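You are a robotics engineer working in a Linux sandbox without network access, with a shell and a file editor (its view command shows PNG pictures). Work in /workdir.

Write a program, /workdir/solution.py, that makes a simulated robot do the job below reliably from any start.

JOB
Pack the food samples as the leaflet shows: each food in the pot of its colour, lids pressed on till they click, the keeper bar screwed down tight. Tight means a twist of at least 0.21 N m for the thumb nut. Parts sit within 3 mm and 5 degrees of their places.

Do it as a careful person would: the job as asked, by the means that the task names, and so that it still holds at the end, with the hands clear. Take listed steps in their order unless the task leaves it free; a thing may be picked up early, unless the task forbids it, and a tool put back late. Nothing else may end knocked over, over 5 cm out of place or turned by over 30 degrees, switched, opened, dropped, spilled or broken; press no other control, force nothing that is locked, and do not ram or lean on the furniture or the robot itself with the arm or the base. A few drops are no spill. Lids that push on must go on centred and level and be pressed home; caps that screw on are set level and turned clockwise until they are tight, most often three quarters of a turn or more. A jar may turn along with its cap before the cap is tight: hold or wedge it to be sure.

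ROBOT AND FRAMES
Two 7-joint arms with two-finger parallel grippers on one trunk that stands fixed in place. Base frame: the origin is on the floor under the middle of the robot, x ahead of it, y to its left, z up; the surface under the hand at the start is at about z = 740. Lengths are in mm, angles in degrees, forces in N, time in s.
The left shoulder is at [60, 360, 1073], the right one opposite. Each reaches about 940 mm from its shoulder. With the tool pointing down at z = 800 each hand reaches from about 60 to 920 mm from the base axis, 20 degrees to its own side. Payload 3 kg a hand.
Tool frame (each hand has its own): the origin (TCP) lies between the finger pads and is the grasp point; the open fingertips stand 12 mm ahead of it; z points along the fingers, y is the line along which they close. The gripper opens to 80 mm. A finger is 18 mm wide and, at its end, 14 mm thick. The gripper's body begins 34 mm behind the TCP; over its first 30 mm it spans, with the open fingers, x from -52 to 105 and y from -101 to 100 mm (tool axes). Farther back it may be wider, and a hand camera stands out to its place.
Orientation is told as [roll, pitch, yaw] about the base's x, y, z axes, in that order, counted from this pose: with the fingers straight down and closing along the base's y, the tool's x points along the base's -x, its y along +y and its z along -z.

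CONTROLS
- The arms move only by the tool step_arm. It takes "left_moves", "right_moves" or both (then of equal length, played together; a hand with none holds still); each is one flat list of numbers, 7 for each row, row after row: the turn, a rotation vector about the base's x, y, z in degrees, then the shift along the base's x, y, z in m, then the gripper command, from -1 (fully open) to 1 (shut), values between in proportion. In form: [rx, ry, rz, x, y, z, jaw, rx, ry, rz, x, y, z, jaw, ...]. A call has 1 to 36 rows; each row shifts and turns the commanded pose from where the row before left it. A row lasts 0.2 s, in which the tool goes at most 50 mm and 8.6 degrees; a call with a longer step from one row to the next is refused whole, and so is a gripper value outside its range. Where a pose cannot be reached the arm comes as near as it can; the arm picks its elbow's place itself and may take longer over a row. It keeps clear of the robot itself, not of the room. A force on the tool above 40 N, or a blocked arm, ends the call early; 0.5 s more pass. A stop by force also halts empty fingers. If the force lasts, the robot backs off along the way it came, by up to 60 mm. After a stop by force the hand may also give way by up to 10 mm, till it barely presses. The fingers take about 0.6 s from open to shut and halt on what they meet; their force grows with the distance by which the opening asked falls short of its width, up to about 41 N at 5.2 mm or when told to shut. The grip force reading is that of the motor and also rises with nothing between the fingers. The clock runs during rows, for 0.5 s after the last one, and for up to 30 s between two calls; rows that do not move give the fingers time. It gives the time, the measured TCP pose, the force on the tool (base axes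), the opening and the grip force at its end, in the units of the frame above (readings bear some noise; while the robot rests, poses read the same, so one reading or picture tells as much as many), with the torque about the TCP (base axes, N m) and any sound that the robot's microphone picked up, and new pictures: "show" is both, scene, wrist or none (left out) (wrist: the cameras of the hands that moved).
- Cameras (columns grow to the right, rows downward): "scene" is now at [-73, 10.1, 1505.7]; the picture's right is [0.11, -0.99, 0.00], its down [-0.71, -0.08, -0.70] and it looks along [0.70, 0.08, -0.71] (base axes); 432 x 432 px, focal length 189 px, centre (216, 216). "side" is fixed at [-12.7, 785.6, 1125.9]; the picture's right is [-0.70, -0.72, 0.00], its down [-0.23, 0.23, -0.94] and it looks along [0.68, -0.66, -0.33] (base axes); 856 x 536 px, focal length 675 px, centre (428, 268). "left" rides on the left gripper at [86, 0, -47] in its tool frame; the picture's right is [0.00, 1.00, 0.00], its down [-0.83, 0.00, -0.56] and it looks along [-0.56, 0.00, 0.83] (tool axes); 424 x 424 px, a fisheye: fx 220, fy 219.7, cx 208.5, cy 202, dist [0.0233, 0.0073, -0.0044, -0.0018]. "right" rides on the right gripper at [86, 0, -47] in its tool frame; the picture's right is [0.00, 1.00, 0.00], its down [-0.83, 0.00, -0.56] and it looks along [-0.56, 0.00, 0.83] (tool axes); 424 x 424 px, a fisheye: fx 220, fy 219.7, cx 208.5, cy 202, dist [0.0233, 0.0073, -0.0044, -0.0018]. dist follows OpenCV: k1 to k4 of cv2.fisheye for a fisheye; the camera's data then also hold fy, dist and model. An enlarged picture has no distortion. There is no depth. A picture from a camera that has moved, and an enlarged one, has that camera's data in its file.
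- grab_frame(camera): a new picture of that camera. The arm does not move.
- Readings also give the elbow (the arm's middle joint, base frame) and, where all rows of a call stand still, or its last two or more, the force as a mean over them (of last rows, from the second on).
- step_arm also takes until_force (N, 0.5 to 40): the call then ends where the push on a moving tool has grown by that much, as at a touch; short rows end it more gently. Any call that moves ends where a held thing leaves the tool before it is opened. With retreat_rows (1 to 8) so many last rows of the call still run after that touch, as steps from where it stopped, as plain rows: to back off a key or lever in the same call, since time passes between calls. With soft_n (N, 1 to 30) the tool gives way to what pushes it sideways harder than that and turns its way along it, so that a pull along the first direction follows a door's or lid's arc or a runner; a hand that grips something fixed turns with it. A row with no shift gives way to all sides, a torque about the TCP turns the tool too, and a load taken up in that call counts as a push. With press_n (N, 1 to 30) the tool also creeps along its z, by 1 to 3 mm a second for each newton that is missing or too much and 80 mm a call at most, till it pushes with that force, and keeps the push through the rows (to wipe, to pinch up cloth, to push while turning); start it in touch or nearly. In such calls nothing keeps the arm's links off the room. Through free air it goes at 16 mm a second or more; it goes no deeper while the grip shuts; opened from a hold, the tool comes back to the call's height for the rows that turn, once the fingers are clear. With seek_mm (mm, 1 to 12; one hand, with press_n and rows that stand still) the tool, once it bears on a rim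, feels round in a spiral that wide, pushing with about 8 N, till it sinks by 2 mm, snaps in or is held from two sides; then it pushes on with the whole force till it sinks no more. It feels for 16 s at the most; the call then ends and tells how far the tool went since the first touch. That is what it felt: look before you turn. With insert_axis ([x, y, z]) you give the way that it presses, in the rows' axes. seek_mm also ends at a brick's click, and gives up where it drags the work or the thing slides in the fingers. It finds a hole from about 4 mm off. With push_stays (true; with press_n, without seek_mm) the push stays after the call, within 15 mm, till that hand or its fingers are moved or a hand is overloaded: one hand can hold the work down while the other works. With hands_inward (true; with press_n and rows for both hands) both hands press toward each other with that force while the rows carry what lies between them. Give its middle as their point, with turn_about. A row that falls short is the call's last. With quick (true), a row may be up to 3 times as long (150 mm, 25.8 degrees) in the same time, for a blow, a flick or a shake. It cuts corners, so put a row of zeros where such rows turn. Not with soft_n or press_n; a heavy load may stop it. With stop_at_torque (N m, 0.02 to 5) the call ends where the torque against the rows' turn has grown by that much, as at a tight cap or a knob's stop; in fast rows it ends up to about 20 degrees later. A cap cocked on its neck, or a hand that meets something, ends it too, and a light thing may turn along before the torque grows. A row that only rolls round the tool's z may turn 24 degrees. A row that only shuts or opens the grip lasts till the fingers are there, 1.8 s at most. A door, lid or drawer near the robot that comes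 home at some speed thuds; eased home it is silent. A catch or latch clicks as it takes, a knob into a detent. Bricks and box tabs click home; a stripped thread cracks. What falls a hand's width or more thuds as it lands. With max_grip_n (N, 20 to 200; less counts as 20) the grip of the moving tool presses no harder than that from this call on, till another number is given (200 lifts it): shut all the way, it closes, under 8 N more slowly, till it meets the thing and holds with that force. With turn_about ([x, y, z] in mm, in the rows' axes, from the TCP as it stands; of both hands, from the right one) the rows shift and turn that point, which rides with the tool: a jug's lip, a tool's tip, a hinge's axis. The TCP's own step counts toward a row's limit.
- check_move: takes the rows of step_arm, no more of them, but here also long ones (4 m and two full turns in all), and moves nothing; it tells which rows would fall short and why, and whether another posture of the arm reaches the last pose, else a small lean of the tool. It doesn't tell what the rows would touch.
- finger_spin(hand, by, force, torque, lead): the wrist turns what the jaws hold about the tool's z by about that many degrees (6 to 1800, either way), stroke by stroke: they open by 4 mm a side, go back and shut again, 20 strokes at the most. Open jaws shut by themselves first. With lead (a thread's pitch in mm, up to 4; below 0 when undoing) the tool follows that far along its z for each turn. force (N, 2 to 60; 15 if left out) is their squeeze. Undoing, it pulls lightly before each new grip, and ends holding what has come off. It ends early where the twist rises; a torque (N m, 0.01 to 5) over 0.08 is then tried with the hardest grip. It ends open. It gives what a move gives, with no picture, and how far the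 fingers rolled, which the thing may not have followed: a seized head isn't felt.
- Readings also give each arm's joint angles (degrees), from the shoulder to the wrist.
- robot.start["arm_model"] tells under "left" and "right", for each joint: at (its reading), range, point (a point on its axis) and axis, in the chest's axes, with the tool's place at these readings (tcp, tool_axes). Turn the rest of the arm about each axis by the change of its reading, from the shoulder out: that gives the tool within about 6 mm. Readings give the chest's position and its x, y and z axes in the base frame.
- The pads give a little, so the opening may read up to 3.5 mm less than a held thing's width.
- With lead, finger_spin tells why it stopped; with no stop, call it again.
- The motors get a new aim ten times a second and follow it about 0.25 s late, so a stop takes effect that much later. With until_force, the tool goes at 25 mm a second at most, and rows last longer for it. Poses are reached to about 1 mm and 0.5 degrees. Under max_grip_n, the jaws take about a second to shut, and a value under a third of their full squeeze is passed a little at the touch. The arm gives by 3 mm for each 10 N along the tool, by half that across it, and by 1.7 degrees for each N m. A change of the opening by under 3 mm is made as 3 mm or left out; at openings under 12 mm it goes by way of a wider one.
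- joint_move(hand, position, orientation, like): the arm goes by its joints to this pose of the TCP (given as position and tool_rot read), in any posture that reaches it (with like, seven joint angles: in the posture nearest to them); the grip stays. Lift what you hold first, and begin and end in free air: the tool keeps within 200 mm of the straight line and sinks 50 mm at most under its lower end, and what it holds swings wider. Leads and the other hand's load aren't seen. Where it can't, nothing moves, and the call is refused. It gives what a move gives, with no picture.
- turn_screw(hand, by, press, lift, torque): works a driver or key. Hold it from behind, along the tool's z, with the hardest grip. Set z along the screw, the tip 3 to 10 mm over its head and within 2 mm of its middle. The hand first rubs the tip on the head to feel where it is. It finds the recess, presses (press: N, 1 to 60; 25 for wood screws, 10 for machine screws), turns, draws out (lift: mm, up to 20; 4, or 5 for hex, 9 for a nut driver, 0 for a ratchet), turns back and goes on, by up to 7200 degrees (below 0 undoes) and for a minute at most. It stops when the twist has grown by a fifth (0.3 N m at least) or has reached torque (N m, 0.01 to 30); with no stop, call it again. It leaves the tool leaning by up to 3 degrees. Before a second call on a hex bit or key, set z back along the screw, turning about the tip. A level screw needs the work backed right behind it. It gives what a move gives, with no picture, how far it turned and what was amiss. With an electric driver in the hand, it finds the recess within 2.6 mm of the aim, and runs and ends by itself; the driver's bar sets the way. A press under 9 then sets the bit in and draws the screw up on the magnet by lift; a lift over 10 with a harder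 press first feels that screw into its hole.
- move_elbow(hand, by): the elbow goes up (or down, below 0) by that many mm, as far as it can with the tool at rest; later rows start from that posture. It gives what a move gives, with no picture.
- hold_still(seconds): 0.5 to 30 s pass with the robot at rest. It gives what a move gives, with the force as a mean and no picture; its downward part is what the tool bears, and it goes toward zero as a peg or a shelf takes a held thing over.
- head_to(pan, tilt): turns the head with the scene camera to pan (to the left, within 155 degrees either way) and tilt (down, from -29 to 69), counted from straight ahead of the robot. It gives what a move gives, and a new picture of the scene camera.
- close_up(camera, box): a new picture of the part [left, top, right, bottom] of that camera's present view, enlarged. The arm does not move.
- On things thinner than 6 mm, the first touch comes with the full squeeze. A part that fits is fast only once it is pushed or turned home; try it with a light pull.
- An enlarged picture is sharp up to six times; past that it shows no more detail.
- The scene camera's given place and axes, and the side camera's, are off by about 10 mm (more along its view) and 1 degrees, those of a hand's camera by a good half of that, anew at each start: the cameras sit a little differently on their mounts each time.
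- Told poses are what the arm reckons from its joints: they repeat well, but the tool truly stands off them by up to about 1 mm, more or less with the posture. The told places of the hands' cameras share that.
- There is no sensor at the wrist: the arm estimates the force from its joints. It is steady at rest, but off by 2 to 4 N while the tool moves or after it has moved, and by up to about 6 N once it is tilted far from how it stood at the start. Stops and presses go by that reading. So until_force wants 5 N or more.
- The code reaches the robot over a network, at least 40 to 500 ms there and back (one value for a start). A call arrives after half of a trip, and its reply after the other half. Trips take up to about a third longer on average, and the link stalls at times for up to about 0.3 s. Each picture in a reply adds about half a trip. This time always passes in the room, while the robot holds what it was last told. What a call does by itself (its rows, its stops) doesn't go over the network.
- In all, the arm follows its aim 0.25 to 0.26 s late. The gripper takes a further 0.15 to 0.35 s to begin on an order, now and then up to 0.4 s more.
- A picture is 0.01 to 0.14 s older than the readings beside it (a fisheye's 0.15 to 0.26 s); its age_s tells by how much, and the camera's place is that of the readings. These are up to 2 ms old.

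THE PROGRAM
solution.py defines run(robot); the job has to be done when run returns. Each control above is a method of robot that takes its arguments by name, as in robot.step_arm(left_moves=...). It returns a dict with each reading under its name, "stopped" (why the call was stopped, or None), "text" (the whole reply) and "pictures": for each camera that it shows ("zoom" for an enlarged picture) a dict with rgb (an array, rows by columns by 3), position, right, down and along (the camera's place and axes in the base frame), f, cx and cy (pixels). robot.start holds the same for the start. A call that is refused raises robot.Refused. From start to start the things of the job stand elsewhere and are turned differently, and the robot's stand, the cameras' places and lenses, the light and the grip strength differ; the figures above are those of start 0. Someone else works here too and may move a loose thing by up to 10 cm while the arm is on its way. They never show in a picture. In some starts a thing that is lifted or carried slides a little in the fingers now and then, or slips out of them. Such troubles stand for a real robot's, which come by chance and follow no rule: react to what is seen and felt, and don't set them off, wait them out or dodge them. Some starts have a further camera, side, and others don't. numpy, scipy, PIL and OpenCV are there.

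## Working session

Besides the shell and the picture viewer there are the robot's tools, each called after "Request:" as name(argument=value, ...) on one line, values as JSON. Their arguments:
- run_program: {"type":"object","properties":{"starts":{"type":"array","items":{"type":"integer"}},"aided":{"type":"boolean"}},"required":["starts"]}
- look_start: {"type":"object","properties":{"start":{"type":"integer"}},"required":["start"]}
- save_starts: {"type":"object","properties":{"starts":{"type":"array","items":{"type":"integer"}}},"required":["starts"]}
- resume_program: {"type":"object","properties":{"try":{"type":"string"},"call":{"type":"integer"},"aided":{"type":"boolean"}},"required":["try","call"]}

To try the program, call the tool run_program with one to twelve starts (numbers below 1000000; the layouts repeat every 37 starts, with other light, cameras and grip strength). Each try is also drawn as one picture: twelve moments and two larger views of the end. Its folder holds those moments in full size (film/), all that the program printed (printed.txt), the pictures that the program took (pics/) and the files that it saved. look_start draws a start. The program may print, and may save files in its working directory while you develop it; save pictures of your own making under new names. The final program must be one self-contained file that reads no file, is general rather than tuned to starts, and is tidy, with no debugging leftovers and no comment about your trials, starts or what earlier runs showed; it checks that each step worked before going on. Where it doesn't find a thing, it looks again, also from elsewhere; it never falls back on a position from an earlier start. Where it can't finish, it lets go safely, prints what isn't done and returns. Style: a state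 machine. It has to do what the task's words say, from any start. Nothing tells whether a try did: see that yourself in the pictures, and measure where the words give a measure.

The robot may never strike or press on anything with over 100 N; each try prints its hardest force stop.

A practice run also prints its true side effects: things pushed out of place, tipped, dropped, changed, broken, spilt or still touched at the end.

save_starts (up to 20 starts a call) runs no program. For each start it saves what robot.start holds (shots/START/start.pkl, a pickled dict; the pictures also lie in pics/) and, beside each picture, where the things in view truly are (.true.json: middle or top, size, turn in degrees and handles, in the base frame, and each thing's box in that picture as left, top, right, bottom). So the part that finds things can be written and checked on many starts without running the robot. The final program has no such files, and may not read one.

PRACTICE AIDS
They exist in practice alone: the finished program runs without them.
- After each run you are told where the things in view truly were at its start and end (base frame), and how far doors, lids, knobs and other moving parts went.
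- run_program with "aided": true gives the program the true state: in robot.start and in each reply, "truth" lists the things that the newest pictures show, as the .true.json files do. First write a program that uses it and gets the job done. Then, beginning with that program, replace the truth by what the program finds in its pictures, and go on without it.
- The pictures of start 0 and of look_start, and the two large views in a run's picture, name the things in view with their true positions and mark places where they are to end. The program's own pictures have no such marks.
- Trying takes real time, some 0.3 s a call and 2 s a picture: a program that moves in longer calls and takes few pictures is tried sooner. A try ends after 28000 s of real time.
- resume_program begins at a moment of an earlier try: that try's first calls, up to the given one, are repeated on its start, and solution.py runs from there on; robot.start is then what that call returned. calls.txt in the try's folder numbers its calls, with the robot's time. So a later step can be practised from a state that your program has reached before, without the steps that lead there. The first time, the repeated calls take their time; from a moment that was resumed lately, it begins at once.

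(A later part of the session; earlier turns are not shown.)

```bash
cd /workdir && cat src/d_shapes* src/f_plan*
```

```text
# ---------------------------------------------------------------- the parts

NO_EDGES = np.zeros((0, 6))
CARRIER_TOP, WELL_FLOOR, POT_FLOOR, POT_RIM = 24.0, 7.0, 11.0, 52.0      # above the table
LID_SEAT, BAR_SEAT, PIN_TOP, STUD_TOP = 43.0, 56.0, 71.0, 84.0
TRAY_FLOOR, BAR_RESTS = 4.0, 12.0
CARRIER_SIZE = (250.0, 188.0)
WELLS = {"orange": (82, 46), "brown": (0, 46), "white": (-82, 46),
         "red": (82, -46), "green": (0, -46), "yellow": (-82, -46)}


def lathe(*profile):
    return np.vstack([ring(radius, z, 48) for radius, z in profile])


def lump(length, width, height, power):
    """A rounded box: power 2 is an ellipsoid, higher powers have sharper corners."""
    around, up = np.radians(lattice(np.arange(0, 360, 7.5), np.arange(-82.5, 83, 15))).T
    rays = np.stack([np.cos(up) * np.cos(around), np.cos(up) * np.sin(around), np.sin(up)], 1)
    points = rays / np.linalg.norm(rays, power, axis=1, keepdims=True)
    return (points + UP) * [length / 2, width / 2, height / 2]


def slab(length, width, height):
    return lattice(np.linspace(-length / 2, length / 2, 23), [-width / 2, 0, width / 2], [0, height])


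@dataclass(frozen=True, eq=False)
class Shape:
    """The look of a part; its origin lies under its middle."""
    hull: np.ndarray            # points whose convex hull is its silhouette
    marks: np.ndarray           # edges on its top face
    skin: np.ndarray            # points at which its colour shows
    period: float = 0.0         # turn after which it looks the same; 0 if it is round
    pitch: float = 0.0          # how far its top is tipped toward x

    @property
    def size(self):
        return np.ptp(self.hull, axis=0)

    @property
    def middle(self):
        return (self.hull.min(0) + self.hull.max(0)) / 2

    @property
    def axis(self):
        return turn(0, self.pitch)[:, 2]

    def edges(self, eye, count=56):
        """Its edges as seen from eye, all in its own frame."""
        if not len(self.hull):
            return self.marks
        rays = self.hull - eye
        ahead = unit(np.clip(0, rays.min(0), rays.max(0)))
        shadow = rays @ np.linalg.svd([ahead])[2][1:].T / np.maximum(rays @ ahead, 1.0)[:, None]
        loop = self.hull[cv2.convexHull(shadow.astype(np.float32), returnPoints=False).ravel()]
        legs = np.roll(loop, -1, 0) - loop
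        lengths = np.linalg.norm(np.cross(legs, unit(loop - eye)), axis=1)
        run = (np.arange(count) + 0.5) / count * lengths.sum()
        leg = np.searchsorted(np.cumsum(lengths), run)
        share = 1 - (np.cumsum(lengths)[leg] - run) / lengths[leg]
        silhouette = np.hstack([loop[leg] + share[:, None] * legs[leg], unit(legs[leg])])
        return np.vstack([silhouette, self.marks[unit(eye - self.marks[:, :3]) @ self.axis > 0.2]])


@lru_cache(maxsize=None)
def tipped(shape, pitch):
    """The shape of a round part that has fallen: at pitch 90 it lies on its side, at 180 on its head."""
    if not pitch:
        return shape
    axes = turn(0, pitch)
    hull = (shape.hull - shape.middle) @ axes.T
    hull = hull - hull[:, 2].min() * UP
    top = Frame(hull[:, 2].max() / 2 * UP - axes @ shape.middle, axes)
    marks = np.hstack([top.out(shape.marks[:, :3]), shape.marks[:, 3:] @ axes.T])
    skin = ring(0.3 * shape.size[1], 0.9 * hull[:, 2].max(), 16)
    return Shape(hull, marks, skin, 360 * (pitch < 180), pitch)


def carrier_marks():
    z = CARRIER_TOP
    marks = [line_edge((x, -90, z), (x, 90, z), 20) for x in (-125, 125)]
    for x, y in WELLS.values():
        side = np.sign(y)
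        marks += [ring_edge(25.8, z, 28, (x, y)),
                  line_edge((x - 32, side * 75.5, z), (x + 32, side * 75.5, z), 12)]
        marks += [line_edge((end, side * 78, z), (end, side * 91, z), 4) for end in (x - 33.2, x + 33.2)]
    return np.vstack(marks)


def food_shape(hull, period=0.0):
    return Shape(hull, NO_EDGES, ring(0.28 * np.ptp(hull[:, 1]), 0.85 * hull[:, 2].max(), 16), period)


CARRIER = Shape(np.zeros((0, 3)), carrier_marks(), np.zeros((0, 3)), 360)
POT = Shape(lathe((24.9, 1), (24.9, 43.2)), ring_edge(21.5, 45, 40), np.vstack([ring(7, 45, 6), ring(15, 45, 14)]))
LID = Shape(lathe((28.6, 0.8), (28.6, 12.2)), ring_edge(21, 12.2, 40), ring(24.8, 13, 24))
NUT = Shape(lathe((15, 4), (15, 15.5)), ring_edge(4, 16, 14), ring(9.5, 16, 16))
BAR = Shape(slab(220, 54, 10), np.vstack([ring_edge(4.75, 10, 14, (x, 0)) for x in (-41, 0, 41)]),
            lattice(np.arange(-90, 91, 30), [-15, 15], [10]), 180)
FOODS = {"orange": ("carrot", food_shape(lathe((13, 2), (13.3, 20.7)))),
         "brown": ("chicken", food_shape(lump(29.5, 24.8, 23.5, 2.75), 180)),
         "white": ("rice", food_shape(lump(30, 30, 24.7, 2.45))),
         "red": ("watermelon", food_shape(lump(23.3, 23.3, 22.5, 13), 90)),
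         "green": ("chayote", food_shape(lump(23.4, 23.4, 21.5, 12), 90)),
         "yellow": ("corn", food_shape(lathe((15.2, 2.5), (15.2, 19))))}


# ---------------------------------------------------------------- measuring

Fit = namedtuple("Fit", "frame support count")      # support: share of the seen edge points that agree


def edges_of(view, shape, frame):
    local = shape.edges(frame.into(view.eye.p))
    return local[:, :3], frame.out(local[:, :3]), local[:, 3:] @ frame.axes.T


def nudged(frame, change):
    return frame @ Frame(change[:3], Rotation.from_rotvec(change[3:6], degrees=True).as_matrix())


def search(view, shape, guess, reach, turns=(0.0,), depths=(0.0,), blur=1.0):
    """The frame near the guess at which the shape's edges are best backed by the picture."""
    step = 1.2 * blur * np.linalg.norm(guess.p - view.eye.p) / view.focal[0]
    shifts = lattice(spread(reach, step), spread(reach, step), depths)
    shifts = shifts[np.hypot(shifts[:, 0], shifts[:, 1]) < reach + step] @ guess.axes.T
    best, found = -1.0, guess
    for angle in turns:
        frame = Frame(guess.p, guess.axes @ turn(angle))
        _, points, tangents = edges_of(view, shape, frame)
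        score, seen = view.edge_score(points, tangents, shifts, blur)
        score = score / (seen + 0.3 * len(points))
        if score.max() > best:
            best, found = score.max(), frame.moved(shifts[score.argmax()])
    return found


def refine(view, shape, guess, slack, reaches=(2.5, 1.5, 1.5), agree=0.8):
    """Fit the shape's edges to a fraction of a pixel.

    slack: how far it may be off in its own x, y, z, roll, pitch and yaw; 0 keeps that one fixed.
    """
    slack = np.array(slack, float)
    basis, state = np.diag(slack)[slack > 0], np.zeros((slack > 0).sum())
    for reach in reaches:
        local, points, tangents = edges_of(view, shape, nudged(guess, state @ basis))
        found, normals, contrast = view.edges(points, tangents, reach)
        clear = contrast > 5

        def misses(values):
            pixels = view.project(nudged(guess, values @ basis).out(local[clear]))
            return np.concatenate([((pixels - found[clear]) * normals[clear]).sum(1), 0.3 * values])

        result = least_squares(misses, state, loss="cauchy", f_scale=reach / 4, max_nfev=25)
        state = result.x
    count = int((contrast > 0).sum())
    agreeing = (np.abs(result.fun[:clear.sum()]) < agree).sum()
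    return Fit(nudged(guess, state @ basis), agreeing / max(count, 0.3 * len(local)), count)


def calibrate(lens, views, fits):
    """Solve the camera's mounting error from views of the carrier, each with its own fit of it.

    Returns the carrier's frame and the median miss in pixels.
    """
    def carrier(values):
        return Frame.at(values[0], values[1], TABLE, values[2])

    state = np.array([*fits[0].p[:2], fits[0].yaw, *lens.error])
    doubt = np.array([15, 15, 15, 0.7, 0.7, 0.7, 0.4])
    for reach in (2.0, 2.0, 1.5):
        seen = []
        for view, frame in zip(views, fits):
            local, points, tangents = edges_of(view, CARRIER, frame)
            found, normals, contrast = view.edges(points, tangents, reach)
            seen.append([rows[contrast > 8] for rows in (local, found, normals)])

        def misses(values):
            parts = []
            for view, (local, found, normals) in zip(views, seen):
                view.mount(values[3:])
                parts.append(((view.project(carrier(values).out(local)) - found) * normals).sum(1))
            return np.concatenate(parts + [0.6 * values[3:] / doubt])

        for scale in (4.0, 0.4):
            state = least_squares(misses, state, loss="cauchy", f_scale=scale).x
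        miss = float(np.median(np.abs(misses(state))))
        fits = [carrier(state)] * len(views)
    lens.error = state[3:]
    return carrier(state), miss


# ---------------------------------------------------------------- planning

# tips: height of the fingertips over the part's foot; spare: how much wider than the part the jaws open
Grip = namedtuple("Grip", "tips spare force")
GRIPS = {"pot": Grip(29.5, 16, 25), "food": Grip(9.5, 17, None), "lid": Grip(2.5, 14, 200),
         "bar": Grip(3.0, 16, 200), "nut": Grip(3.2, 14, 30)}
LYING_POT_TIPS = {"across": 17.0, "along": 36.0}
LEANS = (0, 6, -6, 12, -12, 18, -18, 24, 30, 36, 42)
RIGHTING_LEANS = (0, -12, 12, -21, 24, -30, 36, 48)
BAR_SKEWS = (0, 12, -12, 24, -24, 32, -32)      # jaws set askew let a lean bring a far bar into reach
HOVER = 100.0           # the camera looks from this far behind a grasp
CARRY_FOOT = TABLE + STUD_TOP + 16
RELEASE_SPARE = 8.0
RELAY_COST = 12.0

Stance = namedtuple("Stance", "cost pose")
Plan = namedtuple("Plan", "cost arm pick place stop")    # stop: where it is set down on the way, or None


def clearance(pose, gap, cloud, load=None):
    """Distance between the cloud and the hand, with what it carries: (part, its frame in the tool's)."""
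    frame = pose.frame
    near = cloud[(np.abs(cloud[:, :2] - pose.p[:2]) < 230).all(1) & (cloud[:, 2] > pose.p[2] - 90)]
    boxes = np.array(BODY_BOXES + finger_boxes(gap), float)
    body = boxes[:len(BODY_BOXES)] * frame.axes[2]
    least = min(pose.p[2] + body.min(1).sum(1).min() - TABLE - 4, 50.0)
    pairs = [(frame.into(near), boxes)]
    if load:
        hull = load[0].shape.hull
        pairs.append(((frame @ load[1]).into(near), np.array([[hull.min(0), hull.max(0)]])))
    for points, bounds in pairs if len(near) else ():
        outside = np.maximum(np.maximum(bounds[:, 0] - points[:, None], points[:, None] - bounds[:, 1]), 0)
        least = min(least, np.sqrt((outside * outside).sum(2).min()))
    return float(least)


def grasp_pose(part, frame, yaw, lean):
    """The pose in which the jaws hold the part, as it stands at this frame."""
    tilt, tips = np.radians(lean), GRIPS[part.kind].tips
    if part.kind == "pot" and part.pitch == 90:
        tips = LYING_POT_TIPS["across" if abs(wrap(yaw - frame.yaw, 180)) < 45 else "along"]
    height = tips + FINGERTIP * np.cos(tilt) + 9 * abs(np.sin(tilt))
    return Pose(frame.p + height * UP + 7 * np.sin(tilt) * turn(yaw)[:, 0], yaw, lean)


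def level_pose(held, place, yaw):
    """The pose in which a part, held like this in the tool frame, stands level at the place."""
    lean = float(np.degrees(np.arctan2(held.axes[0, 2], -held.axes[2, 2])))
    return Pose(place - Pose(np.zeros(3), yaw, lean).frame.out(held.p), yaw, lean)


def grip_width(part, frame, yaw):
    skew = turn(yaw - frame.yaw)
    if part.kind == "bar":
        return (2 * part.radius + 14 * abs(skew[1, 0])) / abs(skew[0, 0])
    return float(np.ptp(part.shape.hull @ skew[:, 1]))


def turned_over(part, held, lean):
    """A held round part's pitch, and its frame in the tool's, once the tool has this lean."""
    tool = Pose(np.zeros(3), 0, lean).frame
    middle, axis = (tool @ held).out(part.shape.middle), (tool @ held).axes @ part.shape.axis
    pitch = int(round(np.degrees(np.arctan2(np.hypot(axis[0], axis[1]), axis[2]))))
    frame = Frame.at(*(middle - tipped(part.form, pitch).middle), np.degrees(np.arctan2(axis[1], axis[0])))
    return pitch, tool.inverse() @ frame


class Planner:
    """Chooses arms, grasps and ways."""

    def __init__(self, bench, arms):
        self.bench, self.arms = bench, arms
        self.failed = []        # (arm, pose) in which the present step has gone wrong

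    def rate(self, arm, pose, gap, cloud, lean_cost, spare=0.0):
        """The cost of working in this pose; None if it is out of reach or too tight."""
        ways = [pose.backed(HOVER), pose.raised(60)]
        if not all(arm.reaches(p, spare) for p in [pose] + ways):
            return None
        room = min(clearance(p, gap, cloud) for p in [pose, pose.backed(15), pose.backed(40)] + ways)
        if room < (1.5 if spare else 2.5):
            return None
        failures = sum(other is arm and apart(old.p, pose.p) < 30 and abs(old.yaw - pose.yaw) < 25
                       and abs(old.lean - pose.lean) < 9 for other, old in self.failed)
        return (lean_cost * abs(pose.lean) + 30 * max(1 - room / 12, 0) ** 2 + 0.01 * abs(arm.roll(pose))
                + 15 * failures)

    def picks(self, arm, part, frame, lean, cloud, skews=(0,)):
        """The ways to take the part with this lean."""
        period = {"bar": 180}.get(part.kind, 90 if part.shape.period else 15)
        stances = []
        for yaw in (yaw for skew in skews for yaw in arm.yaws(frame.p, frame.yaw + skew, period)):
            pose, width = grasp_pose(part, frame, yaw, lean), grip_width(part, frame, yaw)
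            cost = self.rate(arm, pose, min(width + GRIPS[part.kind].spare, 80), cloud, 0.3,
                             8 * (abs(wrap(yaw - frame.yaw, 90)) > 30 and any(skews)))
            if cost is not None:
                stances.append(Stance(cost + (2.0 if any(skews) else 0.6) * abs(width - 2 * part.radius), pose))
        return stances

    def places(self, arm, part, seat, lean, cloud):
        """The ways to put the part on its seat with this lean."""
        stances = []
        for yaw in arm.yaws(seat.p, seat.yaw, 180 if part.kind == "bar" else 10):
            pose = grasp_pose(part, seat, yaw, lean)
            if part.kind == "nut" and (lean or abs(arm.roll(pose) - arm.roll_range.mean()) > 50):
                continue
            cost = self.rate(arm, pose, 2 * part.radius + RELEASE_SPARE, cloud, 0.4 if part.kind == "food" else 1.0)
            if cost is not None:
                stances.append(Stance(cost, pose))
        return stances

    @staticmethod
    def pair(arm, part, frame, seat, picks, places):
        """The best plan out of these picks and places."""
        def cost(pick, place):
            swing = place.pose.yaw - pick.pose.yaw
            askew = part.shape.period and abs(wrap(frame.yaw + swing - seat.yaw, part.shape.period)) > 1
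            return pick.cost + place.cost + 0.01 * (abs(swing) + abs(pick.pose.yaw - arm.pose.yaw)) + 5 * askew

        plans = [Plan(cost(pick, place), arm, pick.pose, place.pose, None) for pick in picks for place in places]
        return min(plans, key=lambda plan: plan.cost, default=None)

    def direct(self, part, frame, seat, cloud, places):
        best = None
        for (arm, lean), stances in places.items():
            if best is None or min(stance.cost for stance in stances) + 0.3 * abs(lean) < best.cost:
                plan = self.pair(arm, part, frame, seat, self.picks(arm, part, frame, lean, cloud), stances)
                if plan and (best is None or plan.cost < best.cost):
                    best = plan
        return best

    def free_spots(self, part, cloud):
        """Empty places to set the part down on, the near and roomy ones first.  Food stays on its tray."""
        bench = self.bench
        if part.kind == "food" and bench.tray:
            spots = bench.tray.out(lattice(spread(84, 21), spread(44, 22), [TRAY_FLOOR]))
            cloud = cloud[cloud[:, 2] > TABLE + TRAY_SIZE[2] + 1]
        else:
            spots = bench.bare_spots()
        yaws = part.frame.yaw + np.arange(0, 180, 45 if part.kind == "bar" else 180)
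        wanted, rated = 120 if part.pitch else 40, []
        for frame in (Frame.at(*spot, yaw) for spot in spots for yaw in yaws):
            room = np.linalg.norm(np.maximum(np.abs(frame.into(cloud)) - part.shape.size / 2, 0)[:, :2], axis=1).min()
            if room > 20:
                rated.append((apart(frame.p, part.frame.p) - 4 * min(room, wanted), frame))
        return [frame for _, frame in sorted(rated, key=lambda entry: entry[0])]

    def relay(self, part, seat, cloud, places, limit):
        """A plan that first takes the part to a spot from which it can be seated well."""
        skews = BAR_SKEWS if part.kind == "bar" else (0,)
        picks = {(arm, lean): self.picks(arm, part, part.frame, lean, cloud, skews)
                 for lean in LEANS for arm in self.arms}
        picks = {key: sorted(stances, key=lambda stance: stance.cost)[:4] for key, stances in picks.items() if stances}
        order = sorted(picks, key=lambda key: picks[key][0].cost)[:4]
        easiest = min(stance.cost for stances in places.values() for stance in stances)
        good = {key: stances for key, stances in places.items() if min(s.cost for s in stances) < easiest + 3}
        best, found = None, 0
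        for stop in self.free_spots(part, cloud) if order else ():
            onward = self.direct(part, stop, seat, cloud, good)
            for arm, lean in order if onward else ():
                plan = self.pair(arm, part, part.frame, stop, picks[arm, lean], self.picks(arm, part, stop, lean, cloud))
                cost = plan.cost - 0.3 * abs(lean) + onward.cost + RELAY_COST if plan else np.inf
                found += bool(plan)
                if cost < (best.cost if best else limit):
                    best = plan._replace(cost=cost, stop=stop)
            if found > 24:
                break
        return best

    def put_down(self, arm, part, held, yaw, spots, cloud):
        """The pose and the spot for setting down a part that is held like this; None if there are none."""
        def cost(pose):
            mouth = (pose.frame @ held).yaw - arm.bearing(pose.p) - 180     # a lying pot is to face the arm
            rating = self.rate(arm, pose, 2 * part.radius + 2 * RELEASE_SPARE, cloud, 0)
            return np.inf if rating is None else (rating + 0.01 * abs(pose.yaw - yaw)
                                                  + 0.05 * abs(wrap(mouth)) * (part.pitch > 45))

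        for spot in spots:
            first = spot.yaw - (level_pose(held, spot.p, 0).frame @ held).yaw
            pose = min((level_pose(held, spot.p, yaw) for yaw in
                        arm.yaws(spot.p, first, 180 if part.kind == "bar" else 30)), key=cost)
            if cost(pose) < 10:
                return pose, spot
        return None

    def righting(self, part):
        """A plan that takes a fallen pot to a free spot, turned toward upright as far as the room allows."""
        cloud, options = self.bench.obstacles(part), []
        for arm, lean in ((arm, lean) for arm in self.arms for lean in RIGHTING_LEANS):
            for pick in sorted(self.picks(arm, part, part.frame, lean, cloud), key=lambda pick: pick.cost)[:4]:
                for last_lean in RIGHTING_LEANS:
                    pitch, held = turned_over(part, pick.pose.frame.inverse() @ part.frame, last_lean)
                    tilt = wrap(pitch, 90)      # what is left for it to fall by when it is let go
                    if abs(tilt) < 34 and pitch - tilt <= part.pitch:
                        cost = pick.cost + 0.3 * abs(last_lean) + pitch - tilt + abs(tilt)
                        options.append((cost, arm, pick.pose, replace(part, pitch=pitch), held))
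        spots = self.free_spots(part, cloud)[:40:2]
        for cost, arm, pick, turned, held in sorted(options, key=lambda option: option[0])[:30]:
            landing = self.put_down(arm, turned, held, pick.yaw, spots, cloud)
            if landing:
                return Plan(cost, arm, pick, *landing)
        return None

    def plan(self, part, seat, beneath):
        """How to bring the part to its seat, or at least nearer to it.  beneath: what it is put on."""
        if part.kind == "pot" and part.pitch:
            return self.righting(part)
        cloud, above = self.bench.obstacles(part), self.bench.obstacles(part, *beneath)
        places = {(arm, lean): self.places(arm, part, seat, lean, above) for lean in LEANS for arm in self.arms}
        places = {key: stances for key, stances in places.items() if stances}
        if not places:
            return None
        best = self.direct(part, part.frame, seat, cloud, places)
        easiest = min(stance.cost for stances in places.values() for stance in stances)
        if best is None or best.cost > easiest + RELAY_COST + 4:
            best = self.relay(part, seat, cloud, places, best.cost if best else np.inf) or best
        return best

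    def follow(self, plan, part):
        """The plan with its grasp set on the part's newest frame; None if that grasp will not do."""
        yaw = plan.pick.yaw
        if part.shape.period:
            skews = BAR_SKEWS if part.kind == "bar" else (0,)
            yaw += min((wrap(part.frame.yaw + skew - yaw, 90) for skew in skews), key=abs)
        pose = grasp_pose(part, part.frame, yaw, plan.pick.lean)
        gap = min(grip_width(part, part.frame, yaw) + GRIPS[part.kind].spare, 80)
        rating = self.rate(plan.arm, pose, gap, self.bench.obstacles(part), 0, 11 if part.kind == "bar" else 3)
        if rating is None or apart(pose.p, plan.pick.p) > 15:
            return None
        return plan._replace(pick=pose)

    def delivery(self, plan, part, held, place, beneath):
        """The yaw at which the part, held like this, is best put on the place; None if none will do."""
        cloud, planned = self.bench.obstacles(part, *beneath), plan.place.yaw
        if part.kind == "bar":
            askew = place.yaw - (level_pose(held, place.p, planned).frame @ held).yaw
            yaws = plan.arm.yaws(place.p, planned + askew, 180)
        else:
            yaws = plan.arm.yaws(place.p, planned, 10)
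        return next((yaw for yaw in sorted(yaws, key=lambda yaw: abs(yaw - planned)) if self.rate(
            plan.arm, level_pose(held, place.p, yaw), plan.arm.gap + RELEASE_SPARE, cloud, 0, 3) is not None), None)

    def lay_by(self, plan, part, held):
        """The plan changed to putting the held part down on a free spot; None if none is in reach."""
        cloud = self.bench.obstacles(part)
        landing = self.put_down(plan.arm, part, held, plan.arm.pose.yaw, self.free_spots(part, cloud), cloud)
        return landing and Plan(plan.cost, plan.arm, plan.pick, *landing)

    def vantage(self, arm, point, height, swing=0.0, lean=0.0):
        """A pose that high over the point from which the arm's camera sees it; None if there is none."""
        bearing, tilt, cloud = arm.bearing(point), np.radians(lean), self.bench.obstacles()
        camera = Pose(np.zeros(3), 0, lean).frame.out(CAMERA)
        ahead = -camera[0] - (height + camera[2]) * np.tan(np.radians(22) - tilt)
        for back in range(0, 240, 20):
            pose = Pose(point + height * UP + ahead * turn(bearing + swing)[:, 0] - back * turn(bearing)[:, 0],
                        bearing + swing, lean)
            if arm.reaches(pose) and clearance(pose, 80, cloud) > 25:
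                return pose
        return None

    def route(self, arm, goal, load=None):
        """Poses by way of which the arm gets to the goal through free air."""
        cloud = self.bench.obstacles(*(load[:1] if load else ()))
        gap = max(arm.gap, arm.opening)
        needed = min(14.0, *(clearance(pose, gap, cloud, load) - 1 for pose in (arm.pose, goal)))
        spare = 5 if arm.reaches(arm.pose, 5) and arm.reaches(goal, 5) else 13

        def drawn_in(pose, by, rise):
            return replace(pose, p=pose.p - by * turn(arm.bearing(pose.p))[:, 0] + rise * UP)

        for back, rise in ((0, 0), (0, 50), (70, 0), (70, 50), (150, 0), (150, 60), (250, 60), (250, 150)):
            ways = [drawn_in(arm.pose, back, rise), drawn_in(goal, back, rise), goal] if back or rise else [goal]
            poses = [pose for a, b in zip([arm.pose] + ways, ways) for pose in a.steps_to(b, 20, 8)]
            if all(arm.reaches(pose, spare) for pose in poses) and all(
                    clearance(pose, gap, cloud, load) > max(needed, 0.5) for pose in poses):
                return ways
        return None
```

```bash
cd /workdir && cat src/e_bench*
```

```text
# ---------------------------------------------------------------- what lies on the table

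LEAFLET_WIDTH, LEAFLET_HEIGHT, LEAFLET_LEAN = 420.0, 297.0, 31.0
TRAY_SIZE = (238.0, 158.0, 11.0)


def leaflet_point(up, across):
    """A point of the leaflet's face, in the frame of the middle of its lower edge."""
    lean = np.radians(LEAFLET_LEAN)
    return np.stack([up * np.sin(lean), across, 5.5 + up * np.cos(lean)], -1)


LEAFLET = Shape(leaflet_point(*lattice([0, LEAFLET_HEIGHT], [-LEAFLET_WIDTH / 2, LEAFLET_WIDTH / 2]).T),
                NO_EDGES, np.zeros((0, 3)), 360)


class Map:
    """A level grid over a part of the table."""

    def __init__(self, xs, ys, step):
        self.xs, self.ys, self.step = np.arange(*xs, step), np.arange(*ys, step), step

    def points(self, z):
        return lattice(self.xs, self.ys, [z]).reshape(len(self.xs), len(self.ys), 3)

    def sample(self, view, z, farthest=720):
        points = self.points(z)
        rgb, seen = view.colours(points)
        return rgb, seen & (np.linalg.norm(points - view.eye.p, axis=2) < farthest)

    def mean(self, layer, radius, region, yaw=0.0):
        """At each place, the layer's mean over region(x, y), turned by yaw."""
        offsets = spread(radius, self.step)
        x, y, _ = (lattice(offsets, offsets, [0]) @ turn(yaw)).T
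        kernel = region(x, y).reshape(len(offsets), -1).astype(np.float32)
        return cv2.filter2D(layer.astype(np.float32), -1, kernel / kernel.sum(),
                            borderType=cv2.BORDER_CONSTANT)

    def peaks(self, response, count, least, spacing):
        response = response.copy()
        for _ in range(count):
            i, j = np.unravel_index(response.argmax(), response.shape)
            if response[i, j] < least:
                return
            yield self.xs[i], self.ys[j], float(response[i, j])
            cv2.circle(response, (int(j), int(i)), int(spacing / self.step), -1.0, -1)

    def rectangles(self, inside, around, length, width, yaws, count=1, least=0.0):
        """Places (score, x, y, yaw) of a rectangle that is `inside` within and `around` outside."""
        def depth(x, y):
            return np.maximum(np.abs(x) - length / 2, np.abs(y) - width / 2)

        radius, found = np.hypot(length, width) / 2 + 30, []
        for yaw in yaws:
            response = (self.mean(inside, radius, lambda x, y: (depth(x, y) < 0) & (depth(x, y) > -45), yaw)
                        + self.mean(around, radius, lambda x, y: np.abs(depth(x, y) - 12) < 9, yaw)) / 2
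            found += [(score, x, y, yaw) for x, y, score in self.peaks(response, count, least, 80)]
        best = []
        for place in sorted(found, reverse=True):
            if all(apart(place[1:], other[1:]) > 60 for other in best):
                best.append(place)
        return best[:count]


WORK_AREA = Map((250, 1250), (-650, 850), 4.0)
TABLE_MIDDLE = Map((520, 820), (-400, 600), 10.0)


def table_colour(views):
    """The commonest colour in the middle of the table."""
    pixels = np.vstack([rgb[seen] for rgb, seen in (TABLE_MIDDLE.sample(v, TABLE, 600) for v in views)])
    colour = np.percentile(pixels, 60, axis=0)
    for margin in (0.2, 0.12, 0.1):
        colour = np.median(pixels[np.abs(pixels / colour - 1).max(1) < margin], 0)
    return colour


def bare_table(views):
    """Where any of these views shows the bare table, and where none of them does."""
    bare = covered = False
    for view in views:
        rgb, seen = WORK_AREA.sample(view, TABLE + 3)
        bare = bare | (seen & tinted(rgb, "table") & (rgb[..., 0] < 1.14 * TABLE_COLOUR[0]))
        covered = covered | seen
    return bare, covered & ~bare


def label_match(view, carrier):
    """What share of the labels shows in the colours of the wells, were the carrier to lie like this."""
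    hits = []
    for colour, (x, y) in WELLS.items():
        rgb, seen = view.colours(carrier.out(lattice(x + spread(28, 7), np.sign(y) * np.array([79, 84, 89]),
                                                     [CARRIER_TOP])))
        hits += list(tinted(rgb, colour) & seen)
    return np.mean(hits)


def fit_empty_carrier(view, guess, reach):
    """For a camera that is not calibrated yet: the height and tilt are left free as well."""
    frame = search(view, CARRIER, guess, reach, (-3, 0, 3), spread(18, 6), 2.0)
    return refine(view, CARRIER, frame, (10, 10, 10, 1, 1, 3), (4, 2.5, 1.5, 1.5))


def find_carrier(views):
    """The carrier's frame, from views that may be taken from afar; None if they do not show it."""
    best, found = 0.2, None
    for view in views:
        rgb, seen = WORK_AREA.sample(view, TABLE + CARRIER_TOP, 560)
        slate = seen & tinted(rgb, "slate")
        for _, x, y, yaw in WORK_AREA.rectangles(slate, seen & ~slate, 250, 170, range(0, 180, 6), 1, 0.6):
            fit = fit_empty_carrier(view, Frame.at(x, y, TABLE, yaw), 20)
            for frame in (fit.frame, fit.frame @ Frame.at(0, 0, 0, 180)):
                score = fit.support * label_match(view, frame)
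                if score > best:
                    best, found = score, Frame.at(*frame.p[:2], TABLE, frame.yaw)
    return found


def find_leaflet(views, bare, covered):
    """The frame of the middle of the leaflet's lower edge, x pointing away from its face."""
    def plate(x, y):
        return (x > 0) & (x < 130) & (np.abs(y) < LEAFLET_WIDTH / 2)

    def margin(x, y):
        return (x > -25) & (x < 100) & (np.abs(y) < LEAFLET_WIDTH / 2 + 30) & ~plate(x, y)

    places = []
    for yaw in spread(36, 3):
        response = WORK_AREA.mean(covered, 270, plate, yaw) + WORK_AREA.mean(bare, 270, margin, yaw)
        places += [(score, x, y, yaw) for x, y, score in WORK_AREA.peaks(response, 1, 1.35, 0)]
    if not places:
        return None
    _, x, y, yaw = max(places)
    shifts, best = lattice(spread(18, 2), spread(18, 2), [0]), []
    for frame in (Frame.at(x, y, TABLE, yaw + angle) for angle in spread(3, 1)):
        score = sum(view.edge_score(*edges_of(view, LEAFLET, frame)[1:], shifts, 1.0)[0] for view in views)
        best.append((score.max(), frame.moved(shifts[score.argmax()])))
    return max(best, key=lambda entry: entry[0])[1]


def within(frame, points, length, width):
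    local = frame.into(points)
    return (np.abs(local[..., 0]) < length / 2) & (np.abs(local[..., 1]) < width / 2)


def solid(shape):
    """Points over a part's sides and top, to test the hand's clearance against."""
    length, width, height = shape.size[0], shape.size[1], shape.hull[:, 2].max()
    if shape is BAR:
        return shape.hull
    if shape.pitch == 90:
        return np.vstack([shape.hull, shape.hull * [0, 1, 1]])
    radius = max(length, width) / 2 * (1.25 if shape.period == 90 else 1.0)
    height += 1.8 * (shape is POT)
    levels = np.arange(height, 2, -13)
    return np.vstack([ring(radius, z, int(radius)) for z in levels] + [ring(radius / 2, height, 8)])


def hollowness(view, end):
    """How much darker a pot's end is within its rim: 0 for its base, 1 for its mouth."""
    (inside, _), (rim, _) = view.colours(end.out(POT.skin * [1, 1, 0])), view.colours(end.out(ring(23.1, 0)))
    return float(np.clip(4 * (np.median(rim.max(1)) / max(np.median(inside, 0).max(), 1.0) - 1), 0, 1))


@dataclass(eq=False)
class Part:
    name: str
    kind: str                   # pot, food, lid, bar or nut
    form: Shape                 # as it stands upright
    colour: str
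    frame: Frame = None         # None while it is not known where it is
    pitch: int = 0              # how far it is tipped over
    seen_from: float = np.inf   # distance of the camera that gave the frame
    seated: bool = False

    @property
    def shape(self):
        return tipped(self.form, self.pitch)

    @property
    def tint(self):
        return f"inside {self.colour}" if self.shape is POT else self.colour

    @property
    def postures(self):
        """The ways in which it may come to rest after a fall."""
        pitches = {"pot": (0, 90, 180), "food": (0,) if self.form.period else (0, 90)}.get(self.kind, (0,))
        return [replace(self, pitch=pitch) for pitch in pitches]

    @property
    def radius(self):
        return self.shape.size[1] / 2

    @property
    def height(self):
        return self.shape.hull[:, 2].max()

    @property
    def roughness(self):
        """By how many pixels its outline may miss that of its shape."""
        return 1.3 if self.kind == "food" else 0.8

    def track(self, view, guess, reach, turns=(0.0,)):
        """Fit it near the guess by its edges alone."""
        pixel = np.linalg.norm(guess.p + self.height * UP - view.eye.p) / view.focal[0]
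        return refine(view, self.shape, search(view, self.shape, guess, reach, turns),
                      (5, 5, 0, 0, 0, 8 * bool(self.shape.period)), agree=self.roughness * max(1.0, 0.7 / pixel))

    def track_in_hand(self, view, held, enough):
        """Fit it in the tool frame, near where it was held: it may have slid or swung between the pads."""
        best = None
        for x, z, pitch in sorted(lattice([0, -4, 4], [0, 3, 6, 9], [0, -7, 7]), key=lambda v: np.abs(v).sum()):
            fit = refine(view, self.shape, view.tool @ Frame.at(x, 0, z, 0, pitch) @ held,
                         (3, 0.3, 3, 0, 3, 0), agree=1.2)
            best = fit if best is None or fit.support > best.support else best
            if best.support >= enough:
                break
        return best._replace(frame=view.tool.inverse() @ best.frame)


Sighting = namedtuple("Sighting", "score name pitch frame distance")


class Bench:
    """Where everything is, as far as the cameras have shown."""

    def __init__(self):
        self.carrier = self.leaflet = self.tray = self.stand = None
        self.stood = []         # places at which things have stood, so there is table under them
        self.pots = {c: Part(f"{c} pot", "pot", POT, c) for c in WELLS}
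        self.foods = {c: Part(name, "food", shape, "rice" if c == "white" else c)
                      for c, (name, shape) in FOODS.items()}
        self.lids = [Part("lid", "lid", LID, "blue") for _ in WELLS]
        self.bar = Part("keeper bar", "bar", BAR, "white")
        self.nut = Part("thumb nut", "nut", NUT, "brass")
        self.parts = [*self.pots.values(), *self.foods.values(), *self.lids, self.bar, self.nut]

    def find_furniture(self, views):
        self.leaflet = find_leaflet(views, *bare_table(views)) or self.leaflet
        self.find_tray(views)

    def find_tray(self, views):
        bare, covered = bare_table(views)
        points = WORK_AREA.points(TABLE)
        other = within(self.carrier, points, *CARRIER_SIZE)
        if self.leaflet:
            other |= within(self.leaflet @ Frame.at(250, 0, 0), points, 500, LEAFLET_WIDTH + 60)
        for _, x, y, yaw in WORK_AREA.rectangles(covered & ~other, bare, *TRAY_SIZE[:2], range(0, 180, 3), 1, 0.75):
            self.tray = Frame.at(x, y, TABLE, yaw)

    def loaded_carrier(self, view, frame):
        """The carrier's shape, with the edges of it and of its load that show were it at this frame."""
        eye, covered, marks = frame.into(view.eye.p), np.zeros_like(view.clear), []

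        def uncovered(edges):
            return edges[view.read(covered, view.project(frame.out(edges[:, :3])), cv2.INTER_NEAREST) == 0]

        load = [(part, self.carrier.inverse() @ part.frame) for part in self.parts
                if part.seated and part.kind != "food"]
        for part, seat in sorted(load, key=lambda entry: (-round(entry[1].p[2]), apart(entry[1].p, eye))):
            edges = part.shape.marks if part.kind == "pot" else part.shape.edges(seat.into(eye))
            marks.append(uncovered(np.hstack([seat.out(edges[:, :3]), edges[:, 3:] @ seat.axes.T])))
            view.paint(covered, (frame @ seat).out(part.shape.hull), 1)
        return replace(CARRIER, marks=np.vstack(marks + [uncovered(CARRIER.marks)]))

    def fit_carrier(self, view, reach, swing, blur):
        pixel = np.linalg.norm(self.carrier.out([0, 0, POT_RIM]) - view.eye.p) / view.focal[0]
        frame = search(view, self.loaded_carrier(view, self.carrier), self.carrier, reach,
                       spread(swing, blur), blur=blur)
        shape = self.loaded_carrier(view, frame)
        fit = refine(view, shape, search(view, shape, frame, 2 * blur, (-1, 0, 1)),
                     (5, 5, 0, 0, 0, 3), (3, 1.5, 1.5), agree=np.clip(0.8 / pixel, 0.8, 1.3))
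        note("carrier", reach, fit.frame.p - self.carrier.p, fit.frame.yaw - self.carrier.yaw, fit.support, fit.count)
        return fit if fit.count > 60 else fit._replace(support=0.0)

    def locate_carrier(self, view):
        """Measure the carrier anew, also if it has been moved; its load goes along.  False if it is not seen."""
        fit = self.fit_carrier(view, 4, 1, 1.5)
        if fit.support < 0.55:
            fit = max(self.fit_carrier(view, 24, 6, 1.5), self.fit_carrier(view, 112, 36, 3.0),
                      key=lambda wider: wider.support)
        if fit.support < 0.55:
            return False
        for part in self.parts:
            if part.seated:
                part.frame = fit.frame @ (self.carrier.inverse() @ part.frame)
        self.carrier = fit.frame
        return True

    @staticmethod
    def filled(view, pot):
        """Whether something brighter than its wall lies in the pot; None if the view does not tell."""
        floor = pot.frame.out(np.vstack([ring(radius, 25, 12) for radius in (4, 8, 12)]))
        mouth = pot.frame.out([0, 0, 45])
        crossing = floor + (view.eye.p - floor) * ((mouth[2] - floor[:, 2:]) / (view.eye.p[2] - floor[:, 2:]))
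        (inside, seen), (wall, _), (rim, _) = (
            view.colours(points) for points in (floor, pot.frame.out(POT.skin), pot.frame.out(ring(23.1, 45))))
        seen &= np.linalg.norm(crossing - mouth, axis=1) < 19.5
        if seen.sum() < 5:
            return None
        contrast = np.percentile(inside[seen].max(1), 70) - np.percentile(wall.max(1), 25)
        note("filled", pot.name, contrast / np.median(rim.max(1)), seen.sum())
        return bool(contrast > 0.16 * np.median(rim.max(1)))

    def floors(self, part, point):
        """Heights of what a loose part may rest on at this place."""
        if part.kind == "bar":
            return [TABLE + BAR_RESTS, TABLE]
        if within(self.carrier, point, *CARRIER_SIZE):
            return [TABLE + CARRIER_TOP, TABLE + WELL_FLOOR]
        if self.tray and within(self.tray, point, TRAY_SIZE[0] - 16, TRAY_SIZE[1] - 16):
            return [TABLE + TRAY_FLOOR]
        return [TABLE]

    def bare_spots(self):
        """Places on the table top: they lie among those at which things have stood."""
        region = cv2.convexHull(np.array(self.stood, np.float32)[:, :2].copy())
        return [spot for spot in lattice(np.arange(300, 950, 30), np.arange(-500, 750, 30), [TABLE])
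                if cv2.pointPolygonTest(region, (spot[0], spot[1]), False) >= 0]

    def behind_leaflet(self, point):
        return bool(self.leaflet and within(self.leaflet @ Frame.at(400, 0, 0), point, 800, LEAFLET_WIDTH))

    @staticmethod
    def likeness(view, part, frame):
        """How well the colours in and round the part's outline suit it, from 0 to 1."""
        shape = part.shape
        rgb, seen = view.colours(frame.out(shape.skin))
        if seen.mean() < 0.4:
            return 0.0
        share, own = tinted(rgb, part.tint)[seen].mean(), np.median(rgb[seen], 0)
        if shape is POT:
            rim, _ = view.colours(frame.out(ring(23.1, 45)))
            near = np.linalg.norm(frame.p - view.eye.p) < 260
            return max(share * hollowness(view, frame.moved(45 * UP)),
                       near * tinted(rim, f"rim {part.colour}").mean() * 0.8)
        if part.kind == "pot":
            facing = unit(frame.into(view.eye.p) - shape.middle) @ shape.axis
            end = frame @ Frame.at(*(shape.middle + np.sign(facing) * 22 * shape.axis), 0, part.pitch)
            wrong = abs((facing > 0) - hollowness(view, end))
            plain = np.clip(2.5 * abs(facing) - 0.5, 0, 1)
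            share = min(1.4 * share, 1.0) * (1 - 0.7 * (plain * wrong + (1 - plain) * 0.4))
        if part.kind == "nut":
            hole, _ = view.colours(frame.out([[0, 0, 15.0]]))
            share *= 1.0 if hole.max() < 0.85 * own.max() else 0.3
        _, points, _ = edges_of(view, replace(shape, marks=NO_EDGES), frame)
        rgb, seen = view.colours(points + 6 * unit(points - frame.out(shape.middle)) * [1, 1, 0.5])
        pale = part.tint in ("white", "rice")
        same = np.linalg.norm(rgb - own, axis=1) < 16 if pale else tinted(rgb, part.tint)
        return share * np.clip(1.25 - 2 * (same & seen).mean(), 0, 1)

    def measure(self, view, part, guess, reach):
        """The part's frame near the guess, and how sure that is, from 0 to 1."""
        swing, step = {"food": (min(part.shape.period / 2, 90), 9), "bar": (4, 2)}.get(part.kind, (27, 9))
        fit = part.track(view, guess, reach, spread(swing * bool(part.shape.period), step))
        return fit.frame, float(fit.support * self.likeness(view, part, fit.frame))

    @staticmethod
    def candidates(area, part, mask, seen):
        """Places (x, y, yaws) at which the mask of the part's colour has about its size."""
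        if part.kind == "bar":
            return [(x, y, [yaw]) for _, x, y, yaw in
                    area.rectangles(mask, seen & ~mask, 220, 54, range(0, 180, 6), 2, 0.75)]
        inner, outer = {"pot": (0, 20), "lid": (20, 28)}.get(part.kind, (0, 12))
        response = (area.mean(mask, outer, lambda x, y: (np.hypot(x, y) >= inner) & (np.hypot(x, y) < outer))
                    - area.mean(mask, outer + 24, lambda x, y: np.abs(np.hypot(x, y) - outer - 17) < 6) * 0.8)
        yaws = range(0, 360, 45) if part.kind == "pot" and part.shape.period else [0]
        return [(x, y, yaws) for x, y, _ in area.peaks(response, 10, 0.3, 2.4 * outer)]

    def sighting(self, view, part, point, yaws):
        """The best fit of the part on the ray through this point of its colour."""
        level = part.height / 2 if part.kind == "food" or part.pitch else part.height
        ray, fits = point - view.eye.p, []
        for floor in self.floors(part, point):
            x, y, _ = point + ray * (floor + level - point[2]) / ray[2]
            fits += [self.measure(view, part, Frame.at(x, y, floor, yaw), 11) for yaw in yaws]
        frame, score = max(fits, key=lambda fit: fit[1])
        score *= 0.7 if part.kind == "food" and frame.p[2] != TABLE + TRAY_FLOOR else 1.0
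        return Sighting(score, part.name, part.pitch, frame, np.linalg.norm(frame.p - view.eye.p))

    def sightings(self, view, parts, lost):
        """Every place in this view that looks like one of these parts.  The lost one may have fallen."""
        x, y, z = view.eye.p
        farthest = min(2.2 * (z - TABLE), 560)
        area = Map((x - farthest, x + farthest), (y - farthest, y + farthest), 3.0)
        explained, found = np.zeros_like(view.clear), []
        if self.leaflet:
            view.paint(explained, self.leaflet.out(LEAFLET.hull), 1)
        for part in self.parts:
            if part.seated:
                view.paint(explained, part.frame.out(part.shape.hull), 1)
        sought = list({part.name: part for part in parts}.values()) + (lost.postures[1:] if lost else [])
        for kind, level in (("pot", 45), ("lid", 11), ("bar", 20), ("nut", 12), ("food", 17)):
            rgb, seen = area.sample(view, TABLE + level, farthest)
            seen &= view.read(explained, view.project(area.points(TABLE + level)), cv2.INTER_NEAREST) == 0
            for part in (part for part in sought if part.kind == kind):
                for u, v, yaws in self.candidates(area, part, seen & tinted(rgb, part.tint), seen):
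                    point, strayed = np.array([u, v, TABLE + level]), lost and part.name == lost.name
                    if self.behind_leaflet(point) or (
                            not strayed and within(self.carrier, point, *np.add(CARRIER_SIZE, part.radius))):
                        continue
                    sighting = self.sighting(view, part, point, yaws)
                    if sighting.score > 0.25:
                        found.append(sighting)
                    if sighting.score > 0.55 and kind != "food":
                        view.paint(explained, sighting.frame.out(part.shape.hull), 1)
        return found

    def update(self, views, lost=None):
        """Take up where these views show the loose parts to be."""
        loose, groups = [part for part in self.parts if not part.seated and not part.pitch], []
        for sighting in sorted((s for view in views for s in self.sightings(view, loose, lost)),
                               key=lambda s: -s.score):
            group = next((g for g in groups if (g[0].name, g[0].pitch) == (sighting.name, sighting.pitch)
                          and apart(g[0].frame.p, sighting.frame.p) < 14), None)
            groups.append([sighting]) if group is None else group.append(sighting)
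        ranked = sorted((max(group, key=lambda s: s.score / (1 if s.pitch else s.distance))._replace(
            score=group[0].score + 0.2 * sum(s.score for s in group[1:])) for group in groups), key=lambda s: -s.score)
        if lost:
            note("lost", lost.name, *[f"{s.pitch}:{s.frame.p.round()} y{s.frame.yaw:.0f} {s.score:.2f}" for s in ranked if s.name == lost.name][:5])

        def stays(part):
            return [s for s in ranked if s.name == part.name and apart(s.frame.p, part.frame.p) < 20]

        def gone(part):
            return not stays(part) and any(view.shows(part.frame.out(part.shape.hull)) for view in views)

        unknown = [part for part in loose if part.frame is None]
        moved = [part for part in loose if part.frame is not None and gone(part)]
        for part in loose:
            if part.frame is not None and stays(part) and stays(part)[0].score > 0.45:
                best = stays(part)[0]
                if best.distance < part.seen_from or apart(best.frame.p, part.frame.p) > 8:
                    part.frame, part.seen_from = best.frame, best.distance
        for sighting in ranked:
            part = next((p for p in moved * (sighting.score > 0.6) + unknown if p.name == sighting.name), None)
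            if part and sighting.score > 0.5 * bool(lost) and not any(
                    apart(other.frame.p, sighting.frame.p) < 0.8 * (other.radius + part.radius)
                    for other in self.parts if other.frame is not None and other not in moved):
                part.frame, part.pitch, part.seen_from = sighting.frame, sighting.pitch, sighting.distance
                (moved if part in moved else unknown).remove(part)
        if self.bar.frame and self.bar.frame.p[2] == TABLE + BAR_RESTS:
            self.stand = self.bar.frame

    def obstacles(self, *without):
        """Points over everything that stands on the table, but for these parts."""
        posts = [lattice([x], [0], np.arange(top, CARRIER_TOP, -6)) + ring(4, 0, 6)[:, None]
                 for x, top in ((-41, PIN_TOP), (0, STUD_TOP), (41, PIN_TOP))]
        clouds = [self.carrier.out(post.reshape(-1, 3)) for post in posts]
        clouds.append(self.carrier.out(lattice(spread(125, 12.5), spread(94, 11.75), [CARRIER_TOP])))
        if self.leaflet:
            face = leaflet_point(*lattice(np.arange(0, LEAFLET_HEIGHT + 25, 13), spread(LEAFLET_WIDTH / 2 + 7, 15.5)).T)
            stand = lattice(np.arange(20, 170, 20), [-LEAFLET_WIDTH / 2 - 7, LEAFLET_WIDTH / 2 + 7], [6])
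            clouds.append(self.leaflet.out(np.vstack([face, stand]) - [7, 0, 0]))
        if self.tray:
            rim = lattice(spread(TRAY_SIZE[0] / 2, 11.9), spread(TRAY_SIZE[1] / 2, 11.28), [TRAY_SIZE[2]])
            clouds.append(self.tray.out(rim[(np.abs(rim[:, :2]) > np.array(TRAY_SIZE[:2]) / 2 - 3).any(1)]))
        if self.stand:
            clouds.append(self.stand.out(np.vstack([lattice([-76, -66, 66, 76], spread(30, 10), [0]),
                                                    lattice(spread(60, 15), [-8, 8], [-8])])))
        clouds += [part.frame.out(solid(part.shape)) for part in self.parts
                   if part.frame is not None and part not in without]
        return np.vstack(clouds)
```

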